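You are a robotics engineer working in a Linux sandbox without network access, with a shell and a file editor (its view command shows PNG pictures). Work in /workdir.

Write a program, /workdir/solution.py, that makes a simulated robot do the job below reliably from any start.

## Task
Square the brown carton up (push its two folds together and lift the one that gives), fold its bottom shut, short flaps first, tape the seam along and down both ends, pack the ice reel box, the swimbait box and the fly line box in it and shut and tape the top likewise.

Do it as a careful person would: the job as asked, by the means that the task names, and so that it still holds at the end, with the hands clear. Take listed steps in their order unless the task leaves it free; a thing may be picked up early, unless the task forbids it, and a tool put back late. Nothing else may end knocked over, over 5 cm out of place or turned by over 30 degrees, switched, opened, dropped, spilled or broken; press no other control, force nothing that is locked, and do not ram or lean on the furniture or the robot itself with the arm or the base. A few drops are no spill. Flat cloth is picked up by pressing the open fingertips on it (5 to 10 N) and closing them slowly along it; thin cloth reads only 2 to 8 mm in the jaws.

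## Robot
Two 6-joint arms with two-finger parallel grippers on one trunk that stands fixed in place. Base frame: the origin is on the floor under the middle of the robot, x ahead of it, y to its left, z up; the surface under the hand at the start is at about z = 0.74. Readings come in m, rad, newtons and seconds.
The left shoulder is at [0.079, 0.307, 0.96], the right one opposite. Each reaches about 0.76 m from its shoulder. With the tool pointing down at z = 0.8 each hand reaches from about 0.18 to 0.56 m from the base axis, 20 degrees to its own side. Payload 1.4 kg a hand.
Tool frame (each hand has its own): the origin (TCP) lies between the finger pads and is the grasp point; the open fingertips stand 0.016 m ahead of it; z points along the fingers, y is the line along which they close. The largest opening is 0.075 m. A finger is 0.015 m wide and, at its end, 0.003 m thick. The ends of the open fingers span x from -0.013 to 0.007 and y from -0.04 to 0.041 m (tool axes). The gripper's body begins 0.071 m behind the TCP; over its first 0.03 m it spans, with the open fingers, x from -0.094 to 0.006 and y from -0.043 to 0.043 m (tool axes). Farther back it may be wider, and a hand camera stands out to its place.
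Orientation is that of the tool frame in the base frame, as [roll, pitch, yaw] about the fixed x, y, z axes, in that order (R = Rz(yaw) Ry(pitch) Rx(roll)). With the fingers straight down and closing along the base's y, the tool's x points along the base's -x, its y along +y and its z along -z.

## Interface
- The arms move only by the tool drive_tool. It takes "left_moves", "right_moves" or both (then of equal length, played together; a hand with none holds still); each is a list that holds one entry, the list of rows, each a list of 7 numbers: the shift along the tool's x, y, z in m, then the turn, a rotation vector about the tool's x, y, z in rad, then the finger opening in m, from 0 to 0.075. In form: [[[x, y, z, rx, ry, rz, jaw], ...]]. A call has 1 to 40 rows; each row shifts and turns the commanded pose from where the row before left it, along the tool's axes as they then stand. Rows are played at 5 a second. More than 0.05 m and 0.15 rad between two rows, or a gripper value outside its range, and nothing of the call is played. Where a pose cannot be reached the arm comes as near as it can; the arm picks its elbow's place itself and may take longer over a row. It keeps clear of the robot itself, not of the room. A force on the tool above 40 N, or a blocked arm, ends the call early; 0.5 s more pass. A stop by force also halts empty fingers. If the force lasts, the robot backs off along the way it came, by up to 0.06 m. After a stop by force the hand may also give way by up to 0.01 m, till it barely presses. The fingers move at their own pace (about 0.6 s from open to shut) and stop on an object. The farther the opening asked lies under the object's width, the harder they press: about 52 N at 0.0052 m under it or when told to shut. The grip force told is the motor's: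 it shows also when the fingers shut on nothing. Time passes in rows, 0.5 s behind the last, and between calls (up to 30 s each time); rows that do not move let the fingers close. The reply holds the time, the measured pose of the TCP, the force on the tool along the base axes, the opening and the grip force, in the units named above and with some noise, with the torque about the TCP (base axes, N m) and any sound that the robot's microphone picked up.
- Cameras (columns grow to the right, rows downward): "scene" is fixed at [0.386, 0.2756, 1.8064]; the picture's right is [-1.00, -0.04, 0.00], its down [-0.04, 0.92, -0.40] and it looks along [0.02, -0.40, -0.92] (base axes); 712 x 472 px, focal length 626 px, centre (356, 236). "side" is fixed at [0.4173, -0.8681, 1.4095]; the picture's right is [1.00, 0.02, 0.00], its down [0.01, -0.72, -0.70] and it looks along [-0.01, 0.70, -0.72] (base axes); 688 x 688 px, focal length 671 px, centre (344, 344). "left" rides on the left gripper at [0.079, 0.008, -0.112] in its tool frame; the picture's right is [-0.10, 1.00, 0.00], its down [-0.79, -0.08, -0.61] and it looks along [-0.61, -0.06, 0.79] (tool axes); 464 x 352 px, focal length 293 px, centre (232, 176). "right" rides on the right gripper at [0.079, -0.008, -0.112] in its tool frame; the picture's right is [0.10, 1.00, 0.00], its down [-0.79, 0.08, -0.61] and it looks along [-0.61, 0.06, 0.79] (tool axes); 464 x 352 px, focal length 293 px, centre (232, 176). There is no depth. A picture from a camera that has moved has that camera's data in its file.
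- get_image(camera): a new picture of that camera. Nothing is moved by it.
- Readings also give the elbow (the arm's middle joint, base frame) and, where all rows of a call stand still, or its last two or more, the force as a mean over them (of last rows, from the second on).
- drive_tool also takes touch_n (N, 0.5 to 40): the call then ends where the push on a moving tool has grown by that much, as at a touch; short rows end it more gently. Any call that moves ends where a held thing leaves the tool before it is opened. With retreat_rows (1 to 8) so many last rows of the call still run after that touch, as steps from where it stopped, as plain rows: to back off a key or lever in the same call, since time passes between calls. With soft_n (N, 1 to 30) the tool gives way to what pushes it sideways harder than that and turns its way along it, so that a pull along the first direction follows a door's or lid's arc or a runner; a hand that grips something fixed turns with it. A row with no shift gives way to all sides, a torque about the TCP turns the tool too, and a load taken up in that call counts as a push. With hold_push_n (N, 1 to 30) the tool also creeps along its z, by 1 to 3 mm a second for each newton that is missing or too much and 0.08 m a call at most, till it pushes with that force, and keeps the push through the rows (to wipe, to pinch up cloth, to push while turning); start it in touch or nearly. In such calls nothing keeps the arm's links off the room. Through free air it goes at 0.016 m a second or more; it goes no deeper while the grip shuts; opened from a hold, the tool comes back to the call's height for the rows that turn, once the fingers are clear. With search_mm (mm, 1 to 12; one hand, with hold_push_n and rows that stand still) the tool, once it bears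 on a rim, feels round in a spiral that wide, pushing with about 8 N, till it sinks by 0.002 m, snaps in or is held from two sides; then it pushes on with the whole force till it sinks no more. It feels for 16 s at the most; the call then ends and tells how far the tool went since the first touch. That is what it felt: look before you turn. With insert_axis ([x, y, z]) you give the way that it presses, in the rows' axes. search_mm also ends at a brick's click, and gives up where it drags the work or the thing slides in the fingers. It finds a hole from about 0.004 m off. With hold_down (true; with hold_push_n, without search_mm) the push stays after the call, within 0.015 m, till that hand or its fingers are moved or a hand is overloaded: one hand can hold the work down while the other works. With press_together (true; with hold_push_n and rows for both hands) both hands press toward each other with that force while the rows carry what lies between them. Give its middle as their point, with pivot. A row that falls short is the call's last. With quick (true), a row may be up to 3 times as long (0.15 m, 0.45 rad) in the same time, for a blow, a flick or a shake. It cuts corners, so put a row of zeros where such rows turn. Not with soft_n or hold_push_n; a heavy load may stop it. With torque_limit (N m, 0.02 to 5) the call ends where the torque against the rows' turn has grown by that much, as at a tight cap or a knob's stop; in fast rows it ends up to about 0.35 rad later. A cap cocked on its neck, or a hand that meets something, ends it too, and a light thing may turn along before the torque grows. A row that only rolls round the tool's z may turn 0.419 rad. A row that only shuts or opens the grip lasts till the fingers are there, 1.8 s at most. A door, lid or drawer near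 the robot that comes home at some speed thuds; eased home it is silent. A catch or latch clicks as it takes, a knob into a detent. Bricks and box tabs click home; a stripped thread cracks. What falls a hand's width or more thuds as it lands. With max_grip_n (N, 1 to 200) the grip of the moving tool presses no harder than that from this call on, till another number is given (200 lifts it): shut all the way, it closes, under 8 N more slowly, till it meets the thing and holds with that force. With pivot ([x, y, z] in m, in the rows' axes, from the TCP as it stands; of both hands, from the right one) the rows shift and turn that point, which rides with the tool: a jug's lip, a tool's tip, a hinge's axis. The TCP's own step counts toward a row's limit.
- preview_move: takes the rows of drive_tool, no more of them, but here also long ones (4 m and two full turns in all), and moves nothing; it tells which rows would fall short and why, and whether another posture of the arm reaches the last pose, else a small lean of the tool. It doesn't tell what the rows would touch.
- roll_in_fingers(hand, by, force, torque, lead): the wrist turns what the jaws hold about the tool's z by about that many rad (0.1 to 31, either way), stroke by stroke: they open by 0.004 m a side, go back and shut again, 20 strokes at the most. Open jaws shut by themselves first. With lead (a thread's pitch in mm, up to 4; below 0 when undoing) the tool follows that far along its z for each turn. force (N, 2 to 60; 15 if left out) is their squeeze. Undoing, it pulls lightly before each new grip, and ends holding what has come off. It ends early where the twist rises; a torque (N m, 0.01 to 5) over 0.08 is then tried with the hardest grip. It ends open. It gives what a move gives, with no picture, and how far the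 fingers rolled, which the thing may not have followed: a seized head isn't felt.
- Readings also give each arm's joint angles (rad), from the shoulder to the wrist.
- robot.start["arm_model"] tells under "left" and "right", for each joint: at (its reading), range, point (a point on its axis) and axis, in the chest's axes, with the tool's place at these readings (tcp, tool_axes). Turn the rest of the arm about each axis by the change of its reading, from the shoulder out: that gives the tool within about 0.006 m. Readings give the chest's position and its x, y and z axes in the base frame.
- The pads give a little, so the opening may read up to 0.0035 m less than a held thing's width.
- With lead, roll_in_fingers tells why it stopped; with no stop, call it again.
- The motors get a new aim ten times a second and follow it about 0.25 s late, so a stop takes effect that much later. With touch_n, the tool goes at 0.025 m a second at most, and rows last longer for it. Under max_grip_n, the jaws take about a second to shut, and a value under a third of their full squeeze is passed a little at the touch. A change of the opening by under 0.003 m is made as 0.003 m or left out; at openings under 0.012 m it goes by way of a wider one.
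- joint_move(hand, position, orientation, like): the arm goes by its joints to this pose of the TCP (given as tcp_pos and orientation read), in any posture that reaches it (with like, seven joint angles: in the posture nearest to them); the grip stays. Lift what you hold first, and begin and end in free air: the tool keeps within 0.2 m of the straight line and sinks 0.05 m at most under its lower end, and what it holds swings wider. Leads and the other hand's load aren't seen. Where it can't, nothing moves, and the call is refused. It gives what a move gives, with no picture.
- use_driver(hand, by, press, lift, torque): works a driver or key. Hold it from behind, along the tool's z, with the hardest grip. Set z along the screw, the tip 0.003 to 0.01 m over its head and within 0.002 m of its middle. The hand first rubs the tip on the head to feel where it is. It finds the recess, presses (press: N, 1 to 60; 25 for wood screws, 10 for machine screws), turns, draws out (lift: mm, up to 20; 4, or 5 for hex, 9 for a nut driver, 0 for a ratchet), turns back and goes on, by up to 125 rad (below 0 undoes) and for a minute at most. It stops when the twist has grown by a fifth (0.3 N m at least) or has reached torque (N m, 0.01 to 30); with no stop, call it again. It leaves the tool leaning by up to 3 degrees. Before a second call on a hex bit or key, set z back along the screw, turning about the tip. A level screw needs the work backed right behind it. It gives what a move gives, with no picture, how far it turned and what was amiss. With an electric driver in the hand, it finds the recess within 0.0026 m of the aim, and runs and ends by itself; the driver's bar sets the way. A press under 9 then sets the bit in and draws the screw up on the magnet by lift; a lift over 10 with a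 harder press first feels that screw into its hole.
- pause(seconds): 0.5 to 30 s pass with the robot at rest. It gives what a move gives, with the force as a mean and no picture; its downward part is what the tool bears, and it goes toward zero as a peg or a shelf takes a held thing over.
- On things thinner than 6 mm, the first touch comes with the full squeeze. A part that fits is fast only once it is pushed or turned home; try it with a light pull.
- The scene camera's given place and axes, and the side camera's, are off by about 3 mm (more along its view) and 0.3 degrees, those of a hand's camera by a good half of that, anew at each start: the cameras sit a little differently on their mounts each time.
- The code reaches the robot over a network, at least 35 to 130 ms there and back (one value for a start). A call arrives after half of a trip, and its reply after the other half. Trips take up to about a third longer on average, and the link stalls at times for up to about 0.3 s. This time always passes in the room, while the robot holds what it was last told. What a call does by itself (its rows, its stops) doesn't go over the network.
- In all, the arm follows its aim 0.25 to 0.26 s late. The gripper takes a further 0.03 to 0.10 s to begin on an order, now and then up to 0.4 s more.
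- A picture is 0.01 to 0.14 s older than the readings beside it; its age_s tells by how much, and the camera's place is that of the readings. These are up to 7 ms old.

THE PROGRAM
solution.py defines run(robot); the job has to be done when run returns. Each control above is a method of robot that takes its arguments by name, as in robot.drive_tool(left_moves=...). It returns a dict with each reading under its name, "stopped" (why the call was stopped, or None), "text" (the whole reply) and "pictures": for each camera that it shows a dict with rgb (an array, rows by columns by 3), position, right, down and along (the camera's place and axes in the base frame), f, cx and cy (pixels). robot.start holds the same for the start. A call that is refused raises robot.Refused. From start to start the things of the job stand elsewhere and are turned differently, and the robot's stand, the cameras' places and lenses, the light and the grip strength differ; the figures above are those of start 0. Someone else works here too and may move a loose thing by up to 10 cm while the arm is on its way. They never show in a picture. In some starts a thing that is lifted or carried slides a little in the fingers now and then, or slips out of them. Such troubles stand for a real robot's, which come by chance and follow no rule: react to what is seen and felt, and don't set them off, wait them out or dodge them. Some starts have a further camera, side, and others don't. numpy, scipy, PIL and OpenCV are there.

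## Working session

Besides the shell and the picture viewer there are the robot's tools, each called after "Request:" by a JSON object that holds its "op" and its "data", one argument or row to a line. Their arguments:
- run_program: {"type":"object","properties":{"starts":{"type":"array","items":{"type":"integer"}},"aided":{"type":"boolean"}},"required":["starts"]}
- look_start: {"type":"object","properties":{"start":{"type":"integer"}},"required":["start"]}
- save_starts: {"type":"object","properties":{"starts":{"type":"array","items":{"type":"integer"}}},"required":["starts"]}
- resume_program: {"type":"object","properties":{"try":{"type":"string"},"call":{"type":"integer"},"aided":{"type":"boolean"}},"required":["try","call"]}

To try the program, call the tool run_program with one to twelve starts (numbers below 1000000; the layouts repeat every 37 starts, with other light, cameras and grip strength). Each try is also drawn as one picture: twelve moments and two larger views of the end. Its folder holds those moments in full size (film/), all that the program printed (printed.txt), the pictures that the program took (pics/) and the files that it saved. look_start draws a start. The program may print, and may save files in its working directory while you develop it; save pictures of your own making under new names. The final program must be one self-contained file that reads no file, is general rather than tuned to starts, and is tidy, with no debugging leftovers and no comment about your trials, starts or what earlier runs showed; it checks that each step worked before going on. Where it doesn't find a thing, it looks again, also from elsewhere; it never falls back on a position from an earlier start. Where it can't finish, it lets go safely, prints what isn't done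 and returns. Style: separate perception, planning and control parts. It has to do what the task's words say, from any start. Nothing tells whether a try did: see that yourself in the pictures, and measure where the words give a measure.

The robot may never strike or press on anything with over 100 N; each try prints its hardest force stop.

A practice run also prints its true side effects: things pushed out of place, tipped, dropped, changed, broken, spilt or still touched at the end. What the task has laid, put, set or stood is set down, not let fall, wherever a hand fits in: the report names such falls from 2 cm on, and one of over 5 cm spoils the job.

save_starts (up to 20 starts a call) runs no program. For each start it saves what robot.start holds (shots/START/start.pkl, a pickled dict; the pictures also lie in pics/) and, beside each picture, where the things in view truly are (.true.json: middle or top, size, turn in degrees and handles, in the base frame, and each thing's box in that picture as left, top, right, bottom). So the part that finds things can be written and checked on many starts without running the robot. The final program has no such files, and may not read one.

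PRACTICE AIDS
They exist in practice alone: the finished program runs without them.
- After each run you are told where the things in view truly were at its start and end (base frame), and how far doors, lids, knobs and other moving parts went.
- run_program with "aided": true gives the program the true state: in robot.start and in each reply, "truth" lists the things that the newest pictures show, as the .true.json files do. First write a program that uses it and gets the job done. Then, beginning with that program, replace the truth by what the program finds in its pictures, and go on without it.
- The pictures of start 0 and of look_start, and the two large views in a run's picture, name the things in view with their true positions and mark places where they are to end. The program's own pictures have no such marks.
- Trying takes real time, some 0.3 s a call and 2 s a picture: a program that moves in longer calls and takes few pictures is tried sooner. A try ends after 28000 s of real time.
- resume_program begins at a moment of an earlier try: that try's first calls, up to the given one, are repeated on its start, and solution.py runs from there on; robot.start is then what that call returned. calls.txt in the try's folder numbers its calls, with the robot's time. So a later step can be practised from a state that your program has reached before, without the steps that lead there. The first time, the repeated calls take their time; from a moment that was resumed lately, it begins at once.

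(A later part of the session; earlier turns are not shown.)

```bash
cd /workdir; cat dev/ends.py; for s in 235 238 242 243 246; do echo == $s; cat runs/118_start$s/printed.txt; done; ls runs/118_start235 runs/118_start235/film
```

```text
"""ends.py run... : the two close views of each tape inspection of clean runs -> v/a.jpg"""
import sys,glob,os,cv2,numpy as np
rows=[]
for run in sys.argv[1:]:
    P=sorted((int(os.path.basename(f).split('_')[0]),os.path.basename(f).split('_')[1][:-4],f) for f in glob.glob(run+'/pics/*.png'))
    ims=[]
    for i in range(1,len(P)-2):
        a,b,c=P[i:i+3]
        if a[1] in('side','scene') and b[1]=='right' and c[1]=='left' and b[0]-a[0]>1 and c[0]-b[0]>1 and a[0]>250 and P[i-2 if a[1]=='side' else i-1][1]=='right':
            ims.append((b,c))
    row=[]
    for pair in ims[:1]+ims[-1:]:
        for n,cam,f in pair:
            im=cv2.resize(cv2.imread(f)[:290,30:434],(323,232),interpolation=cv2.INTER_AREA);cv2.putText(im,f'{run.split("start")[1]} {n} /{len(ims)}',(3,14),0,.5,(0,255,255));row.append(im)
    if row: rows.append(np.hstack(row))
    else: print('none',run)
cv2.imwrite('/workdir/v/a.jpg',np.vstack(rows),[1,88])
== 235
trying again: the arms find no way to tape the seam
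The carton is packed and taped shut.
== 238
trying again: left hand out of reach, approached as far as the arm can: row 8 (row 8: the arm can't take that pose from this posture; short by 0.01 m and 0.017 rad)
The carton is packed and taped shut.
== 242
trying again: the tape gun has slipped out of the fingers
The carton is packed and taped shut.
== 243
trying again: the fly line box has slipped out of the fingers
trying again: the swimbait box has slipped out of the fingers
The carton is packed and taped shut.
== 246
trying again: the ice reel box has slipped out of the fingers
The carton is packed and taped shut.
runs/118_start235:
calls.txt
film
film.png
pics
printed.txt
solution.py

runs/118_start235/film:
00_0s.png
01_371s.png
02_628s.png
03_756s.png
04_845s.png
05_916s.png
06_1001s.png
07_1071s.png
08_1113s.png
09_1141s.png
10_1186s.png
11_1240s.png
```

View /workdir/runs/118_start235/film.png

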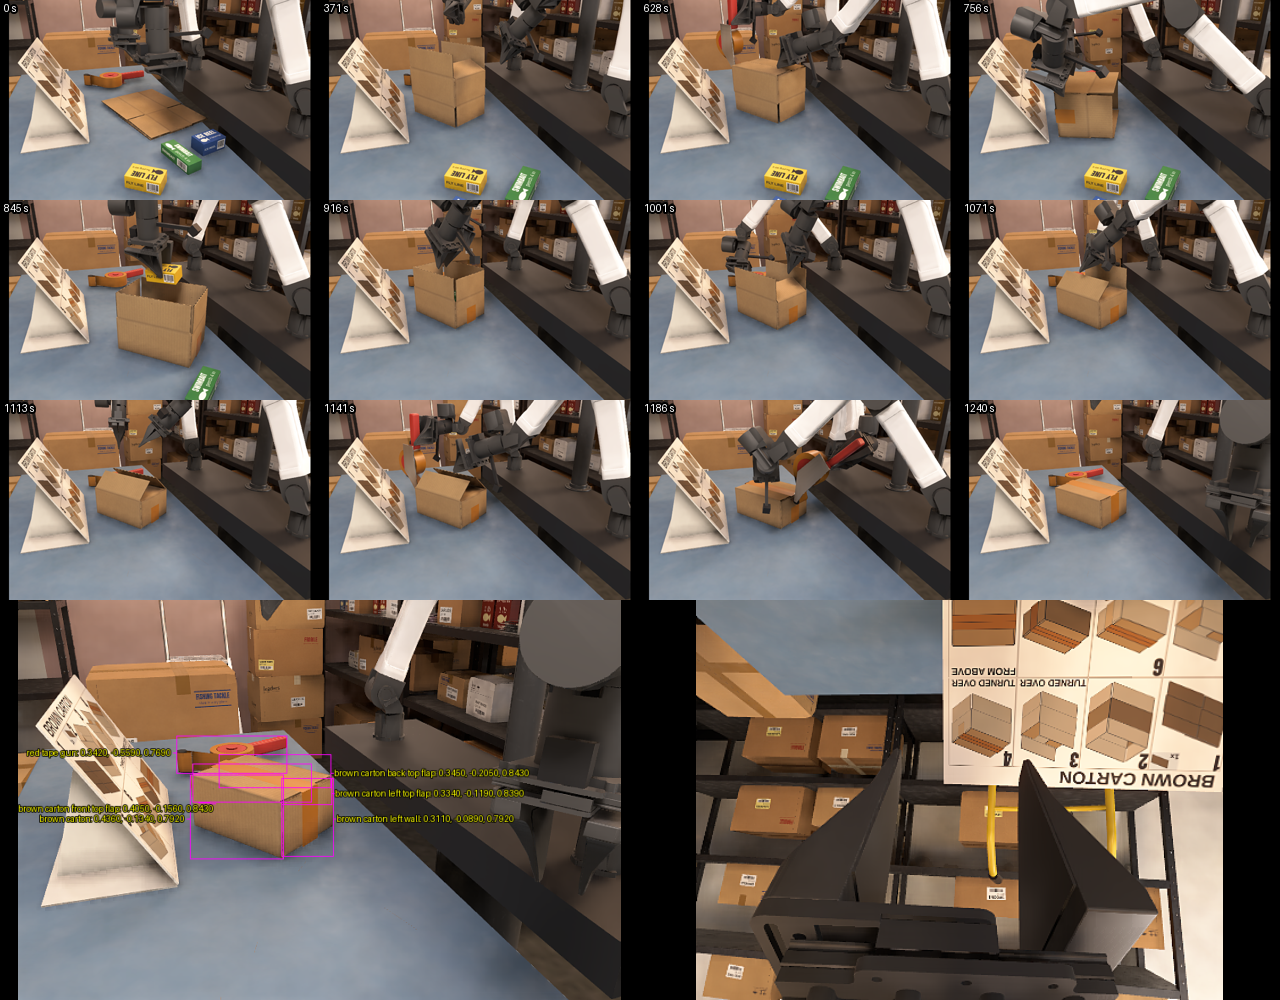

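```bash
cd /workdir && python3 dev/ends.py runs/118_start23[5-9] runs/118_start240 && cp v/a.jpg v/e1.jpg && python3 dev/ends.py runs/118_start24[1-6] && cp v/a.jpg v/e2.jpg
```

```text
(no output)
```

View /workdir/v/e1.jpg

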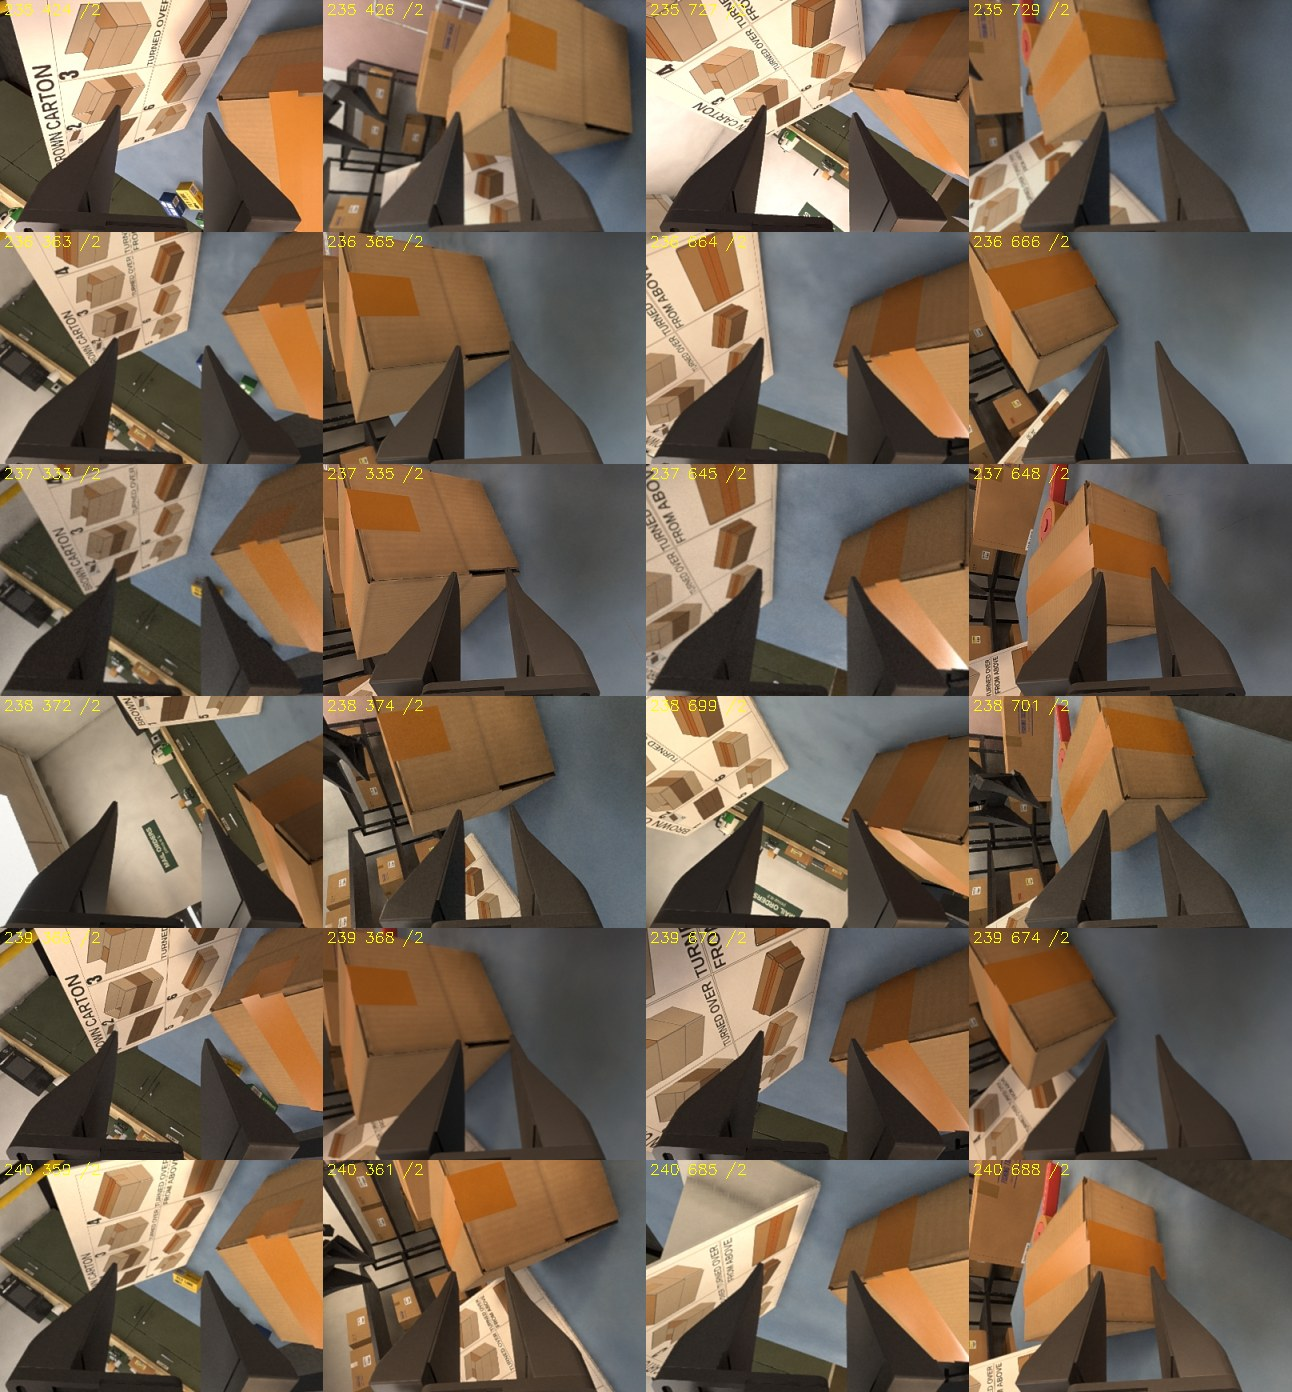

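View /workdir/v/e2.jpg

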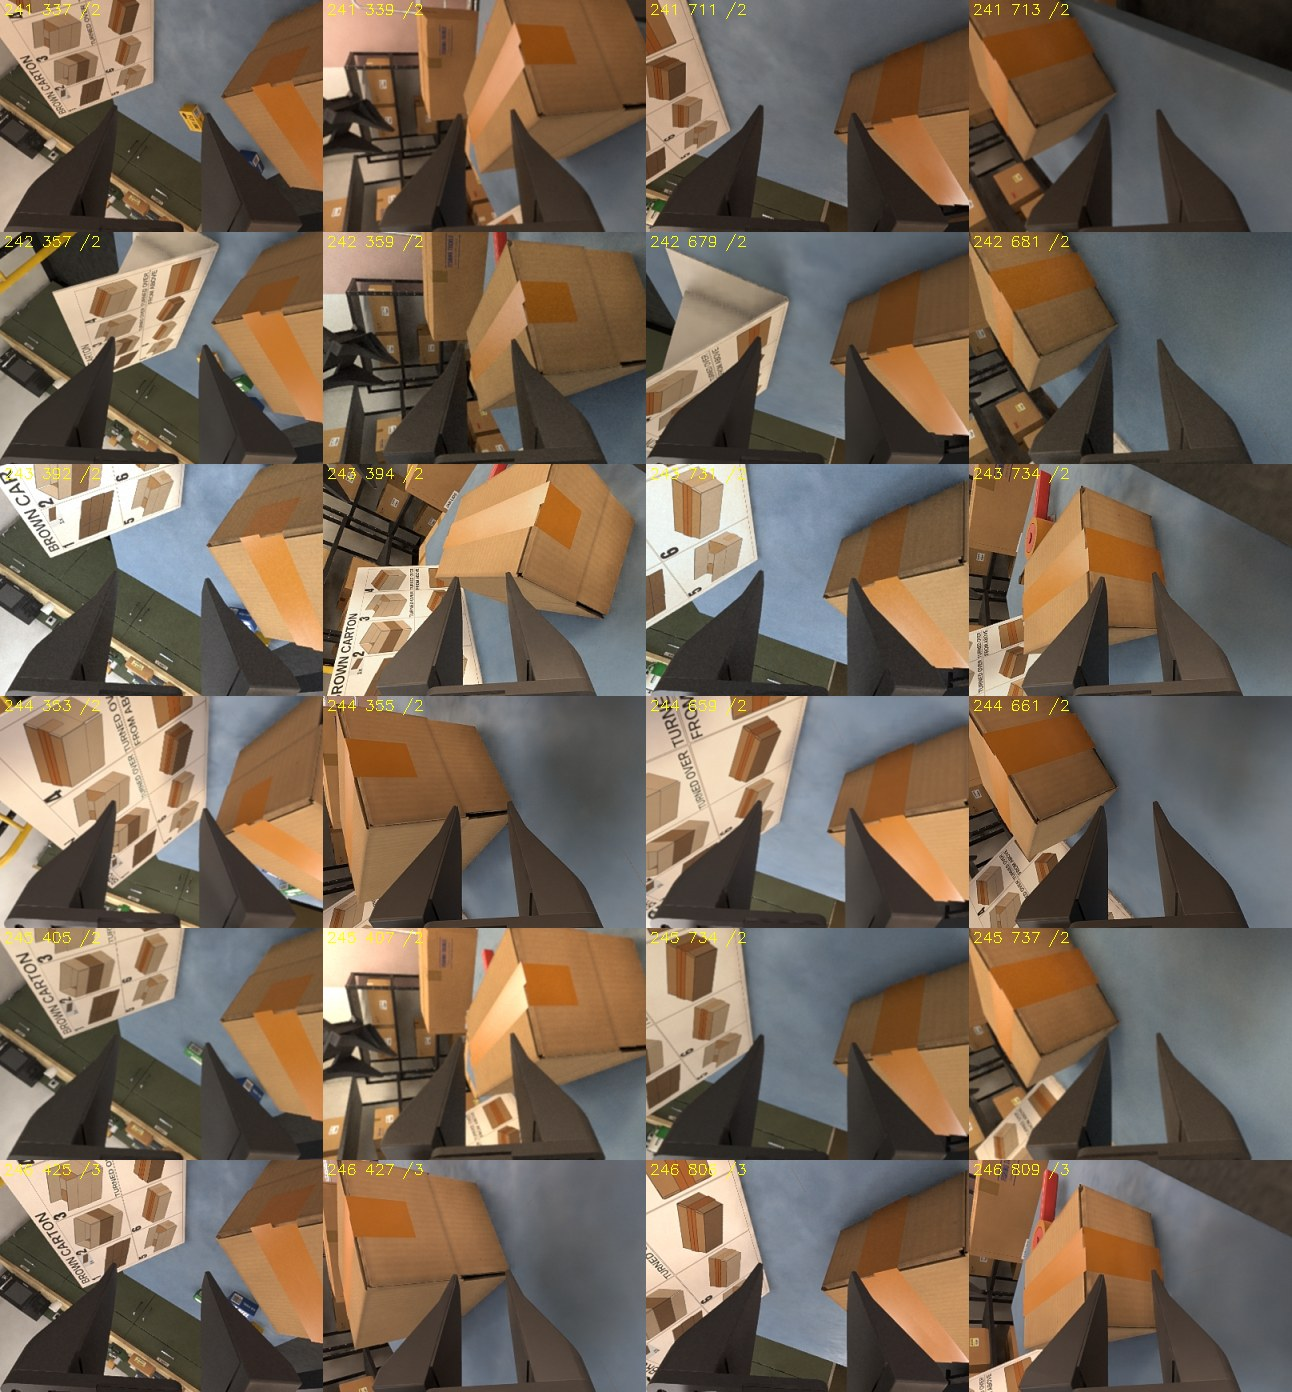

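```bash
cd /workdir && sed -n 1,553p src/70_job.py
```

```text
# ----------------------------------------------------------------------------------------------
# Control: the job, step by step
# ----------------------------------------------------------------------------------------------

class Job:
    def __init__(self, robot):
        self.scene = Scene()
        self.rig = Rig(robot, self.scene)
        self.lookout = Lookout(self.rig)
        self.squaring_place = self.squaring_worth = self.gun_home = self.taken_from = None
        self.gun_taken = self.taped = self.flap_doubted = False
        self.packed = {}

    def steps(self):
        return [("finding the things", self.survey),
                ("making room", self.make_room),
                ("laying the carton straight", self.lay_straight),
                ("squaring the carton up", self.square_up),
                ("standing the carton bottom up", self.stand_up),
                ("folding the bottom's short flaps", self.shut_shorts),
                ("folding the bottom's long flaps", self.shut_longs),
                ("taping the bottom", self.seal),
                ("turning the carton over", self.turn_over),
                *[("packing the " + name, functools.partial(self.pack, name)) for name in PACKING],
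                ("folding the top's short flaps", self.shut_shorts),
                ("folding the top's long flaps", self.shut_longs),
                ("taping the top", self.seal),
                ("putting the tape gun back", self.return_gun)]

    def achieve(self, done, act, attempts=4):
        """Act until a check is passed; after a mishap, back out and take stock before going on."""
        tried = 0
        while tried < attempts:
            try:
                if done():
                    return
                act()
                tried += 1
            except Mishap as mishap:
                print("trying again:", mishap)
                self.recover(closely=tried > 0 or not isinstance(mishap, Moved))
                tried += 0.5 if isinstance(mishap, Moved) else 1
        if not done():
            raise Stuck("too many attempts have failed")

    def clear_hands(self):
        """Back out of the work, lay down what is held and draw the arms back."""
        rig = self.rig
        for attempt in range(4):
            with contextlib.suppress(Mishap):
                rig.withdraw()
                if attempt % 2:
                    rig.rest(*set(HANDS) - set(rig.held))
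                for hand, (name, _) in list(rig.held.items()):
                    if name == GUN:
                        self.lay_gun(self.taken_from)
                    else:
                        self.set_down(hand, self.taken_from, leeway=0.01 + 0.01 * attempt)
                return rig.rest(*HANDS)
        if rig.held:
            raise Stuck("a hand cannot lay down what it holds")

    def let_go(self):
        """End with empty hands; what cannot be laid at its place is lowered onto whatever lies under it."""
        rig = self.rig
        with contextlib.suppress(Stuck):
            return self.clear_hands()
        for hand in list(rig.held):
            with contextlib.suppress(Mishap):
                tool = rig.at(hand)
                rig.follow({hand: [shifted(tool, (TABLE - tool[2, 3]) * Z)]}, 0.03, touch_n=10)
            rig.release(hand)
            rig.set_fingers(hand, OPEN)
        with contextlib.suppress(Stuck):
            self.clear_hands()

    def recover(self, closely):
        self.clear_hands()
        views, fallen = self.lookout.views(), self.rig.fallen
        with contextlib.suppress(Mishap):
            self.lookout.relocate_carton(views, closely)
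            views += self.lookout.look_over_boxes() if closely else []
            for name in [GUN, *ITEMS]:
                if name in fallen and name in ITEMS and self.lookout.sees_inside("left", name):
                    self.note_packed(name)
                elif name in fallen:
                    self.lookout.find_anew(name, views)
                    self.lookout.inspect_anew(name)
                elif name in self.scene.things:
                    self.lookout.locate(name, views)

    def approach(self, name, goals, opening=None):
        """Bring hands to poses near a thing and look again. Gives the small shift that the new look asks for."""
        before = self.scene.things[name].frame
        for hand, goal in goals.items():
            self.rig.travel(hand, goal, opening[hand] if isinstance(opening, dict) else opening)
        views = self.lookout.views(*goals)
        now = self.lookout.locate(name, views).frame
        if name in ITEMS:
            self.lookout.check_boxes(views, but=name)
        distance, angle = gap(before, now)
        if distance > 0.015 or angle > 6 * DEG:
            raise Moved(f"the {name} is not where it was")
        return now @ inverse(before)

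    def survey(self):
        self.lookout.survey()
        self.gun_home = self.scene.things[GUN].frame

    # Boxes

    def take(self, name, hand, grip):
        rig, box = self.rig, self.scene.things[name]
        tool = self.approach(name, {hand: shifted(box.frame @ grip, HOVER * Z)}, OPEN) @ box.frame @ grip
        rig.follow({hand: [shifted(tool, 0.03 * Z), tool]}, 0.08)
        rig.set_fingers(hand, 0, force=12, rows=6)
        if abs(rig.gap(hand) - width_in(box, grip) + 0.002) > 0.006:
            rig.set_fingers(hand, OPEN)
            raise Mishap(f"the grip has missed the {name}")
        self.taken_from = rig.hold(hand, name, grip, tool)
        rig.follow({hand: [shifted(tool, 0.025 * Z)]}, 0.08)

    def transfer(self, name, goals):
        try:
            hand, grip, goal = plan_transfer(self.scene, name, goals)
        except Mishap:
            return self.push(name, *plan_hook(self.scene, name))
        self.take(name, hand, grip)
        self.set_down(hand, goal)

    def set_down(self, hand, goal, leeway=0.008):
        rig, (name, grip) = self.rig, self.rig.held[hand]
        goal = free_spot(self.scene, name, hand, grip, goal)
        rig.travel(hand, shifted(goal @ grip, HOVER * Z))
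        self.lookout.check_boxes(self.lookout.views(hand), but=name)
        rig.lower(hand, [shifted(goal @ grip, -0.001 * Z)], leeway)
        rig.release(hand)
        rig.set_fingers(hand, OPEN)
        self.scene.put(at(self.scene.things[name], goal))
        rig.follow({hand: [shifted(goal @ grip, HOVER * Z)]})
        self.lookout.locate(name, self.lookout.views(hand))

    def push(self, name, stroke, goal):
        """Move a thing toward a pose without gripping it; the gun may roll over on the way."""
        shift = self.approach(name, {stroke.hand: stroke.tools[0]}, 0)
        self.rig.play(stroke.moved(shift), speed=0.05)
        self.scene.put(at(self.scene.things[name], shift @ goal))
        if name == GUN:
            return self.lookout.inspect_anew(name)
        self.lookout.inspect(name, [stroke.hand])

    def make_room(self):
        self.squaring_place, self.squaring_worth = plan_squaring_place(self.scene.without(*ITEMS))
        self.clear_way(0.012)

    def boxes_left_first(self):
        return sorted(set(ITEMS) & set(self.scene.things), key=lambda name: -self.scene.things[name].frame[1, 3])

    def clear_way(self, leeway=0.025):
        """Set aside any box that lies where the carton is to go; someone may have moved one there."""
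        scene, views = self.scene, self.lookout.views()
        for name in [GUN, *self.boxes_left_first()]:
            self.lookout.locate(name, views)
        needed = needed_room(scene, self.squaring_place)
        for name in self.boxes_left_first():
            self.achieve(lambda: intrusion(scene.things[name], needed) < leeway,
                         lambda: self.transfer(name, parking_spots(scene, name, needed)))

    def gather_boxes(self):
        """Bring the boxes into easy reach, as far as can be, while the carton does not stand before them."""
        scene, needed = self.scene, needed_room(self.scene, self.squaring_place)
        self.clear_way()
        for name in self.boxes_left_first():
            with contextlib.suppress(Stuck):
                self.achieve(lambda: is_handy(scene, name),
                             lambda: self.transfer(name, handy_spots(scene, name, needed)), attempts=6)
        self.clear_way()

    # The flat carton

    def lay_straight(self):
        def lies_straight():
            place, enough = self.scene.carton.place(), min(0.15, 0.7 * self.squaring_worth)
            distance, angle = gap(place, self.squaring_place)
            return (distance < 0.012 and angle < 3 * DEG or squaring_worths(self.scene, place[None])[0] > enough
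                    and stand_up_worth(self.scene, place) > enough)

        self.achieve(lies_straight, lambda: self.slide(lying(self.squaring_place, FLAT)), attempts=7)

    def slide(self, goal):
        strokes, reached = plan_slide(self.scene, goal)
        shift = self.approach(CARTON, {stroke.hand: stroke.tools[0] for stroke in strokes}, 0)
        self.rig.play(*[stroke.moved(shift) for stroke in strokes], speed=0.06)
        self.scene.put(at(self.scene.carton, shift @ reached))
        self.lookout.locate(CARTON, self.lookout.views(*HANDS))

    def square_up(self):
        self.clear_way()
        self.achieve(lambda: abs(self.scene.carton.lean) < 20 * DEG, self.square, attempts=8)

    def square(self):
        if self.scene.carton.is_flat():
            self.lay_straight()
        rig, carton = self.rig, self.scene.carton
        squaring = Squaring(carton.place(), carton.lean + SHUT)
        self.approach(CARTON, squaring.beside(0.035), {"left": 0, "right": OPEN})
        squaring.place = self.scene.carton.place()
        rig.follow({hand: [squaring.beside(0.015)[hand], tool] for hand, tool in squaring.beside(-0.006).items()}, 0.05)
        squaring.levels = {hand: np.clip(apply(rig.at(hand), point)[2] - TABLE, -0.006, 0.004)
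                           for hand, point in (("left", TIP), ("right", PAD_EDGE))}
        rig.play(*squaring.lift(), speed=0.05)
        rig.follow({"right": [squaring.steady()]}, 0.04)
        rig.follow({"left": [squaring.prop(0.014, 0.01), squaring.prop(0.13, 0.13)]})
        rig.follow({"right": squaring.overbend()}, 0.04)
        rig.pause(8)
        rig.follow({"right": squaring.release()}, 0.06)
        squared, *others = opening_stages(squaring.place)
        self.scene.put(squared)
        self.lookout.inspect(CARTON, HANDS, *others)

    # Moving the carton

    def stand_up(self):
        self.clear_way()
        self.achieve(lambda: self.scene.carton.stands(), lambda: self.tip(taping_places(self.scene)), attempts=6)

    def turn_over(self):
        self.gather_boxes()
        self.scene.put(self.scene.carton.folded(range(4), SHUT).other_end())
        self.taped = False
        self.achieve(lambda: self.scene.carton.stands(), lambda: self.tip(packing_places(self.scene)), attempts=8)

    def tip(self, places):
        """Take the carton a quarter turn nearer to standing at one of these places, from where that can be done."""
        scene = self.scene
        if scene.carton.frame[2, 2] < -0.7:
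            return self.squeeze_carry(*self.plan_at(rolling_places(scene), plan_lay_down, 0.025, 8 * DEG))
        if planned_worth(plan_stand_up, scene, places) < 2 * LEAST:
            with contextlib.suppress(NoWay):
                if scene.carton.lower.min() > FOLDED:
                    self.bring_to(lying_places(scene), 0.01, 4 * DEG)
                else:
                    self.squeeze_carry(*plan_lay_down(scene)[1:])
        self.pinch_carry(*plan_stand_up(scene, places)[1:])

    def clasp(self, clasp, shift):
        self.rig.follow({clasp.hand: shift @ clasp.tools}, 0.06)
        self.rig.set_fingers(clasp.hand, clasp.shut, clasp.force, rows=5)
        if self.rig.gap(clasp.hand) < BOARD / 3:
            raise Mishap("the grip has missed the flap")

    def unclasp(self, clasp):
        self.rig.set_fingers(clasp.hand, min(max(clasp.opening, self.rig.gap(clasp.hand) + 0.02), OPEN), rows=3)

    def pinch_carry(self, hand, grip, hover, way):
        rig, carton = self.rig, self.scene.carton
        rig.make_way(hand, way @ grip)
        clasp = Clasp(hand, [carton.frame @ hover, carton.frame @ grip])
        self.clasp(clasp, self.approach(CARTON, {hand: clasp.tools[0]}, clasp.opening))
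        rig.follow({hand: way[:-1] @ grip}, 0.08, 0.45)
        rig.follow({hand: way[-1:] @ grip}, 0.04)
        self.unclasp(clasp)
        pinched = np.argmin([board.distance(apply(grip, TIP)) for board in carton.solids[1::3]])
        carried = at(carton, way[-1])
        self.scene.put(carried if carton.stands() else carried.squared(pinched))
        rig.follow({hand: [way[-1] @ hover]})
        self.lookout.inspect(CARTON, None, carried)

    def bring_to(self, places, distance=0.018, angle=6 * DEG):
        """Slide the standing carton to one of the first of these poses: by a free flap, or else by two walls."""
        scene, goals = self.scene, self.scene.carton.resting(places[:12])

        def is_there():
            scene.put(scene.carton.like(goals[0]))
            distances, angles = gap(scene.carton.frame, goals)
            return np.any((distances < distance) & (angles < angle))

        def slide():
            try:
                plan = plan_pinch(scene, goals)[1:]
            except Mishap:
                return self.slide(goals[0])
            self.pinch_carry(*plan)

        with contextlib.suppress(Stuck):
            self.achieve(is_there, slide, attempts=3)

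    def plan_at(self, places, planner, *tolerances):
        """Plan work on the carton at the first of some places; if the arms are cramped there, at the best other."""
        self.bring_to(places, *tolerances)
        if planned_worth(planner, self.scene) < 2.5 * LEAST:
            self.bring_to(best_place(self.scene, places, planner)[None], 0.008, 3 * DEG)
        return planner(self.scene)[1:]

    def squeeze_carry(self, strokes, goal):
        shift = self.approach(CARTON, {stroke.hand: stroke.tools[0] for stroke in strokes}, OPEN)
        self.rig.play(*[stroke.moved(shift) for stroke in strokes], speed=0.05, spin=0.3)
        unmoved = self.scene.carton
        self.scene.put(at(unmoved, shift @ goal))
        self.lookout.inspect(CARTON, HANDS, unmoved)

    # Flaps

    def shut_shorts(self):
        self.achieve(lambda: not self.raised(SHORTS, CREASED), lambda: self.shut_short(self.raised(SHORTS, CREASED)[0]),
                     attempts=8)

    def shut_longs(self):
        self.achieve(lambda: not self.raised(LONGS, BENT), lambda: self.shut_long(self.raised(LONGS, BENT)[0]),
                     attempts=7)

    def raised(self, flaps, angle):
        """Those of the upper flaps that are folded by less than this angle."""
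        return [index for index in flaps if self.scene.carton.upper[index] < angle]

    def shut_short(self, index):
        def is_square():
            return abs(self.scene.carton.lean) < 4 * DEG + 0.2 * self.scene.carton.upper[:2].max()

        self.achieve(is_square, self.tuck)
        if self.raised([index], FOLDED):
            self.fold(index)
        if not self.raised([index], FOLDED):
            self.crease(index)

    def shut_long(self, index):
        """A long flap that does not go down has jammed on the short ones, which are then creased once more."""
        self.fold(index)
        if len(self.raised(LONGS, BENT)) == 2:
            for short in SHORTS:
                self.shut_short(short)

    def tuck(self):
        rig, (clasps, ways) = self.rig, self.plan_at(taping_places(self.scene), plan_tuck)
        shift = self.approach(CARTON, {clasp.hand: clasp.tools[0] for clasp in clasps}, PINCH_OPENING)
        for clasp in clasps:
            self.clasp(clasp, shift)
        rig.follow({hand: shift @ way[:-3] for hand, way in ways.items()}, 0.04, 0.3)
        rig.pause(4)
        rig.follow({hand: shift @ way[-3:-1] for hand, way in ways.items()}, 0.04, 0.3)
        for clasp in clasps:
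            self.unclasp(clasp)
        rig.follow({hand: shift @ way[-1:] for hand, way in ways.items()}, 0.06)
        self.scene.put(self.scene.carton.changed(lean=0.3 * self.scene.carton.lean))
        self.lookout.inspect_flaps(clasps[0].hand, [0], SPRINGS_TO * TUCK)

    def fold(self, index):
        strokes, comes, leaves = self.plan_at(taping_places(self.scene), functools.partial(plan_fold, index=index))
        shift, back = self.approach(CARTON, comes, 0), int(SPRINGS_TO * len(strokes[0].tools))
        self.rig.play(*[stroke.moved(shift) for stroke in strokes], speed=0.04, spin=0.4)
        self.rig.pause(4)
        self.rig.follow({stroke.hand: shift @ [*stroke.tools[:back - 1:-1], leaves[stroke.hand]]
                         for stroke in strokes}, 0.06)
        self.lookout.inspect_flaps(strokes[0].hand, [index], SPRINGS_TO * BENDS[index])

    def crease(self, index):
        """Folded card springs back, so a short flap is pinched far down against its wall for a while."""
        clasp, = self.plan_at(taping_places(self.scene), functools.partial(plan_straddle, index=index))
        shift = self.approach(CARTON, {clasp.hand: clasp.tools[0]}, clasp.opening)
        self.clasp(clasp, shift)
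        self.rig.pause(9)
        self.unclasp(clasp)
        self.rig.follow({clasp.hand: shift @ clasp.tools[::-1]}, 0.08)
        self.lookout.inspect_flaps(clasp.hand, [index], SHUT)

    # The tape gun

    def take_gun(self, grip):
        rig, gun = self.rig, self.scene.things[GUN]
        hover = gun.frame @ backed_off(grip)
        shift = self.approach(GUN, {"right": hover}, GUN_OPENING)
        tool = shift @ gun.frame @ grip
        rig.follow({"right": [between(shift @ hover, tool, 0.5), tool]}, 0.08, still=1)
        rig.set_fingers("right", 0, rows=5)
        if abs(rig.gap("right") - width_in(gun, grip)) > 0.004:
            rig.set_fingers("right", GUN_OPENING)
            raise Mishap("the grip has missed the " + GUN)
        self.taken_from = rig.hold("right", GUN, grip, tool)
        if not self.gun_taken:
            self.gun_home, self.gun_taken = self.taken_from, True
        rig.follow({"right": [tool, shifted(tool, 0.03 * Z)]}, 0.06)

    def lay_gun(self, goal):
        """A gun that is left to tip over would come to rest on the lower finger, so that sinks to the table first."""
        rig, (_, grip) = self.rig, self.rig.held["right"]
        tool, hover = goal @ grip, goal @ backed_off(grip)
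        tips = abs(tool[2, 1]) > 0.5
        opening = OPEN if tips and quarters_over(goal) else GUN_OPENING
        rig.travel("right", shifted(tool, 0.03 * Z))
        rig.follow({"right": [tool]}, 0.04)
        rig.release("right")
        rig.follow({"right": [tool]}, 0.04)
        rig.set_fingers("right", opening)
        self.scene.put(at(self.scene.things[GUN], goal))
        if not tips:
            rig.follow({"right": [hover]})
            return self.lookout.locate(GUN, self.lookout.views("right"))
        sunk = shifted(tool, -(clearance(arm_balls("right", tool, opening), [TABLE_BLOCK]) + 0.002) * Z)
        rig.follow({"right": [sunk]}, 0.03, still=2)
        rig.follow({"right": [shifted(sunk, (hover - tool)[:3, 3] * (1, 1, 0)), hover]}, 0.06)
        self.lookout.inspect_anew(GUN)

    def shift_gun(self, goals):
        """Lay the gun down at one of these poses; one that has fallen is first drawn into reach and righted."""
        scene, fallen_over = self.scene, quarters_over(self.scene.things[GUN].frame)
        if fallen_over % 2 and planned_worth(plan_topple, scene):
            return self.push(GUN, *plan_topple(scene)[1:])
        try:
            grip, goal = plan_righting(scene) if fallen_over else plan_gun_shift(scene, goals)
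        except NoWay:
            return self.push(GUN, *plan_drag(scene))
        self.take_gun(grip)
        self.lay_gun(goal)

    def fetch_gun(self, grip):
        """The grip for taping is mostly out of reach, so the gun is first laid down turned."""
        def is_ready():
            frame = self.scene.things[GUN].frame
            return not quarters_over(frame) and gun_worth(self.scene, frame, grip) > 2 * LEAST

        self.achieve(is_ready, lambda: self.shift_gun(gun_stands(self.scene, self.gun_home, grip)), attempts=10)
        self.take_gun(grip)

    def return_gun(self):
        def is_home():
            distance, angle = gap(self.scene.things[GUN].frame, self.gun_home)
            return distance < 0.03 and angle < 18 * DEG and GUN not in self.rig.fallen

        near_home = around(self.gun_home, 0.016, 12 * DEG)
        self.achieve(is_home, lambda: self.shift_gun(gun_spots(self.scene, near_home, 0.003)[::5]), attempts=10)
        self.rig.rest(*HANDS)

    # Taping

    def seal(self):
        self.achieve(lambda: self.taped and self.lookout.inspect_tape(), self.tape, attempts=9)

    def tape(self):
        if GUN in self.rig.fallen and gun_is_in_the_way(self.scene):
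            self.return_gun()
        self.shut_longs()
        rig, (taping,) = self.rig, self.plan_at(taping_places(self.scene), plan_taping)
        self.fetch_gun(taping.grip)
        rig.travel("right", shifted(taping.stroke("start").tools[0], 0.04 * Z))
        taping = Taping(self.scene, [self.lookout.inspect_load("right", from_aside=True)])
        rig.follow({"right": taping.stroke("start").tools[:1]}, 0.06)
        self.begin_strip(taping)
        self.end_strip(taping)
        self.taped = True
        self.lay_gun(self.taken_from)

    def roll_on(self, *strokes, **manner):
        """Lay tape, which must be heard to come off the roll before it is heard to part. Gives how often it rips."""
        self.rig.heard.clear()
        self.rig.play(*strokes, **manner)
        sounds = [sound for sound in self.rig.heard if sound in ("rip", "snap")]
        if sounds[:1] != ["rip"]:
            raise Mishap("the tape has parted" if sounds else "the tape has not taken hold")
        return sounds.count("rip")

    def begin_strip(self, taping):
        """The left hand shuts the long flaps and holds them till the tape is up one end and over the corner.

        A flap that looks raised twice in a row is left to the closer inspection that follows the taping.
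        """
        rig = self.rig
        self.approach(CARTON, {"left": taping.pressed(0, [OVER_FLAPS], [0]).tools[0]}, OPEN)
        closing = (OPEN, 0.04, 0), (0.06, 0.028, 5), (0.04, 0.013, 10), (HOLD_OPENING, 0, HOLD_PUSHES[0])
        for opening, height, push in closing:
            rig.openings["left"], hold = opening, taping.pressed(0, [height], [push])
            rig.play(hold, speed=0.04, still=1)
        if taping.left_over_top(0, rig.at("left")) > 0.01:
            raise Mishap("the long flaps do not shut")
        self.flap_doubted = not self.lookout.sees_shut(self.lookout.views("left")) and not self.flap_doubted
        if self.flap_doubted:
            raise Mishap("a long flap has slipped past the fingers")
        self.scene.put(self.scene.carton.folded(range(4), SHUT))
        leaving = taping.pressed(0, [0, OVER_FLAPS], [0, 0])
        self.roll_on(*taping.backed("start", hold), speed=0.035, still=2)
        rig.play(*taping.backed("ease", hold), speed=0.035)
        self.lookout.glance(CARTON, self.lookout.views("left"))
        self.roll_on(taping.stroke("corner"), speed=0.035)
        rig.play(leaving, speed=0.08)
        self.lookout.glance(CARTON, self.lookout.views("left"))
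        rig.rest("left")

    def end_strip(self, taping):
        rig = self.rig
        self.roll_on(taping.stroke("seam"), speed=0.04)
        rig.travel("left", taping.pressed(1, [OVER_TOP], [0]).tools[0], HOLD_OPENING)
        self.lookout.glance(CARTON, self.lookout.views("left"))
        hold = taping.pressed(1, [0, 0], [0, HOLD_PUSHES[1]])
        rig.play(hold, speed=0.05)
        if self.roll_on(*taping.backed("end", hold), speed=0.03) < 2:
            rig.play(*taping.backed("again", hold), speed=0.03)
        rig.play(*taping.backed("cut", hold), speed=0.03, spin=0.25)
        rig.play(taping.pressed(1, [0, OVER_TOP], [0, 0]), speed=0.08)
        rig.rest("left")

    # Packing

    def pack(self, name):
        self.achieve(lambda: name in self.packed, lambda: self.put_in(name), attempts=6)

    def put_in(self, name):
        rig, scene = self.rig, self.scene
        level = FLOOR + (max(self.packed.values()) if len(self.packed) == 2 else 0)
        planner = functools.partial(plan_packing, name=name, level=level)
        try:
            hand, grip, way = self.plan_at(packing_places(scene), planner, 0.025, 10 * DEG)
        except NoWay:
            return self.fetch_box(name, packing_stands(scene, name, level))
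        self.take(name, hand, grip)
        self.approach(CARTON, {hand: way[0] @ grip})
        grip = self.lookout.inspect_load(hand)
        tools = plan_packing(scene, name, level, (hand, grip))[3] @ grip
        rig.travel(hand, tools[0])
        try:
            rig.follow({hand: tools[1:3]}, 0.06)
            rig.lower(hand, tools[3:])
            rig.release(hand)
            rig.set_fingers(hand, rig.gap(hand) + 0.008)
        finally:
            rig.follow({hand: [tool for tool in tools[::-1] if tool[2, 3] > rig.at(hand)[2, 3]] or tools[:1]}, 0.08)
        if not self.lookout.sees_inside(hand, name):
            rig.fallen.add(name)
            raise Mishap(f"the {name} is not in the carton")
        self.note_packed(name)

    def fetch_box(self, name, stands):
        """Take a box to one of these poses; to get at one that lies behind the carton, that is moved aside."""
        try:
            self.transfer(name, stands)
        except NoWay:
            self.bring_to(taping_places(self.scene))
            self.gather_boxes()

    def note_packed(self, name):
        box = self.scene.things.pop(name)
        self.rig.fallen.discard(name)
        self.packed[name] = 2 * box.solids[0].half[np.abs(box.frame[2, :3]).argmax()]


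def run(robot):
    job = Job(robot)
    steps = job.steps()
    for index, (_, step) in enumerate(steps):
        try:
            step()
        except Exception as trouble:
            print(f"Giving up: {trouble}. Not done:", ", ".join(name for name, _ in steps[index:]) + ".")
            return job.let_go()
    print("The carton is packed and taped shut.")
```

```bash
cd /workdir && grep -n "def sees_inside" -A22 src/62_lookout.py; grep -n "^PACKING\|^ITEMS" -A4 src/*.py | head -20; sed -n 480,500p runs/118_start243/calls.txt | cut -c1-200
```

```text
207:    def sees_inside(self, hand, name):
208-        """Whether a box shows within the open carton, from where the hand is or else from right above."""
209-        carton, (colour, _) = self.scene.carton, ITEMS[name]
210-        if not carton.stands() or carton.lower.min() < 80 * DEG:
211-            return False
212-        points = apply(carton.frame, np.column_stack(grid(np.arange(-9, 10) / 100, np.arange(-6, 7) / 100, [0])))
213-
214-        def shows(view):
215-            view.chroma -= TINT_IN_CARTON
216-            coloured = sample(view.like(colour), view.project(points)) > 0.5
217-            return np.sum(view.clear_to(points, carton.blocks()) & coloured) > 8
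218-
219-        return shows(self.rig.view(hand)) or any(
220-            shows(self.look(hand, points[::7], facing=unit(Z + 0.3 * carton.frame[:3, :3] @ side))) for side in SIDES)
221-
222-    def inspect_tape(self):
223-        """Whether the long flaps stay shut, and tape lies along the seam and down both ends."""
224-        self.rig.rest(*HANDS)
225-        carton, views = self.scene.carton, self.views()
226-        for hand, end in (("right", X), ("left", -X)):
227-            points = apply(carton.frame, [ON_END * end + LID * Z, ON_END * end - 0.01 * Z, LID * Z])
228-            views.append(self.look(hand, points, facing=carton.frame[:3, :3] @ unit(end + 0.2 * Z), distance=0.26))
229-        self.locate(CARTON, views)
src/22_shapes.py:14:ITEMS = {"ice reel box": ("blue", (0.085, 0.056, 0.04)),
src/22_shapes.py-15-         "fly line box": ("yellow", (0.09, 0.052, 0.035)),
src/22_shapes.py-16-         "swimbait box": ("green", (0.125, 0.045, 0.03))}
src/22_shapes.py-17-HANDLE, ROLL, ROLLER = vec(-0.091, -0.017, 0), vec(0.036, 0.0085, 0), vec(0.1415, -0.0505, 0)
src/22_shapes.py-18-ROLL_RADIUS, ROLLER_RADIUS, GUN_WIDTH, GUN_WEIGHT, GUN_WEIGHT_POINT = 0.054, 0.012, 0.058, 4.0, vec(0.02, 0, 0)
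--
src/46_plan_items.py:9:PACKING = {"ice reel box": upright(0.031 * Y, 0),
src/46_plan_items.py-10-           "fly line box": upright(-0.032 * Y, 0),
src/46_plan_items.py-11-           "swimbait box": upright(0 * Y, SHUT)}
src/46_plan_items.py-12-
src/46_plan_items.py-13-
--
src/49_plan_places.py:9:PACKING_PLACE = upright(vec(0.335, 0.075, TABLE), -44 * DEG)
src/49_plan_places.py-10-WORK_AREA = Block(pose((0.36, -0.18, TABLE)), (0.44, 0.66, 0.2))
src/49_plan_places.py-11-
src/49_plan_places.py-12-
src/49_plan_places.py-13-def around(place, shift, turn):
480 801.1 s get_image
481 801.2 s get_image
482 805.7 s drive_tool
483 805.8 s get_image
484 809.1 s drive_tool
485 809.2 s get_image
486 809.3 s get_image
487 809.4 s get_image
488 812.1 s drive_tool
489 812.1 s get_image
490 812.3 s get_image
491 814.3 s drive_tool
492 814.4 s get_image
493 815.4 s drive_tool
494 815.5 s get_image
495 816.5 s drive_tool
496 816.5 s get_image
497 817.5 s drive_tool
498 817.6 s get_image
499 820.1 s drive_tool
500 820.2 s get_image
```

```bash
cd /workdir && cat > dev/inside.py <<'P'
"""inside.py run... : from the fixed scene camera, the last picture before the top is folded in which green shows -> v/a.jpg"""
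import sys,glob,os,cv2,numpy as np
tiles=[]
for run in sys.argv[1:]:
    P=sorted((int(os.path.basename(f).split('_')[0]),os.path.basename(f).split('_')[1][:-4],f) for f in glob.glob(run+'/pics/*.png'))
    best=None
    for n,cam,f in P:
        if n<0.65*P[-1][0] or cam not in('left','right'): continue
        im=cv2.imread(f);h=cv2.cvtColor(cv2.blur(im,(3,3)),cv2.COLOR_BGR2HSV)
        H,S,V=h[...,0],h[...,1],h[...,2]
        g=((H>45)&(H<85)&(S>110)&(V>35)).astype(np.uint8);b=((H>100)&(H<130)&(S>140)&(V>25)).astype(np.uint8);y=((H>21)&(H<35)&(S>190)&(V>70)).astype(np.uint8)
        near=cv2.dilate(g,np.ones((25,25),np.uint8))
        s=min(g.sum(),(b&near).sum(),(y&near).sum())
        if best is None or s>best[0]: best=(s,n,im)
    im=cv2.resize(best[2],(348,264),interpolation=cv2.INTER_AREA);cv2.putText(im,f'{run.split("start")[1]} #{best[1]}',(3,14),0,.5,(0,255,255));tiles.append(im)
while len(tiles)%4: tiles.append(tiles[0]*0)
cv2.imwrite('/workdir/v/a.jpg',np.vstack([np.hstack(tiles[i:i+4]) for i in range(0,len(tiles),4)]),[1,88])
P
python3 dev/inside.py runs/118_start*
```

```text
(no output)
```

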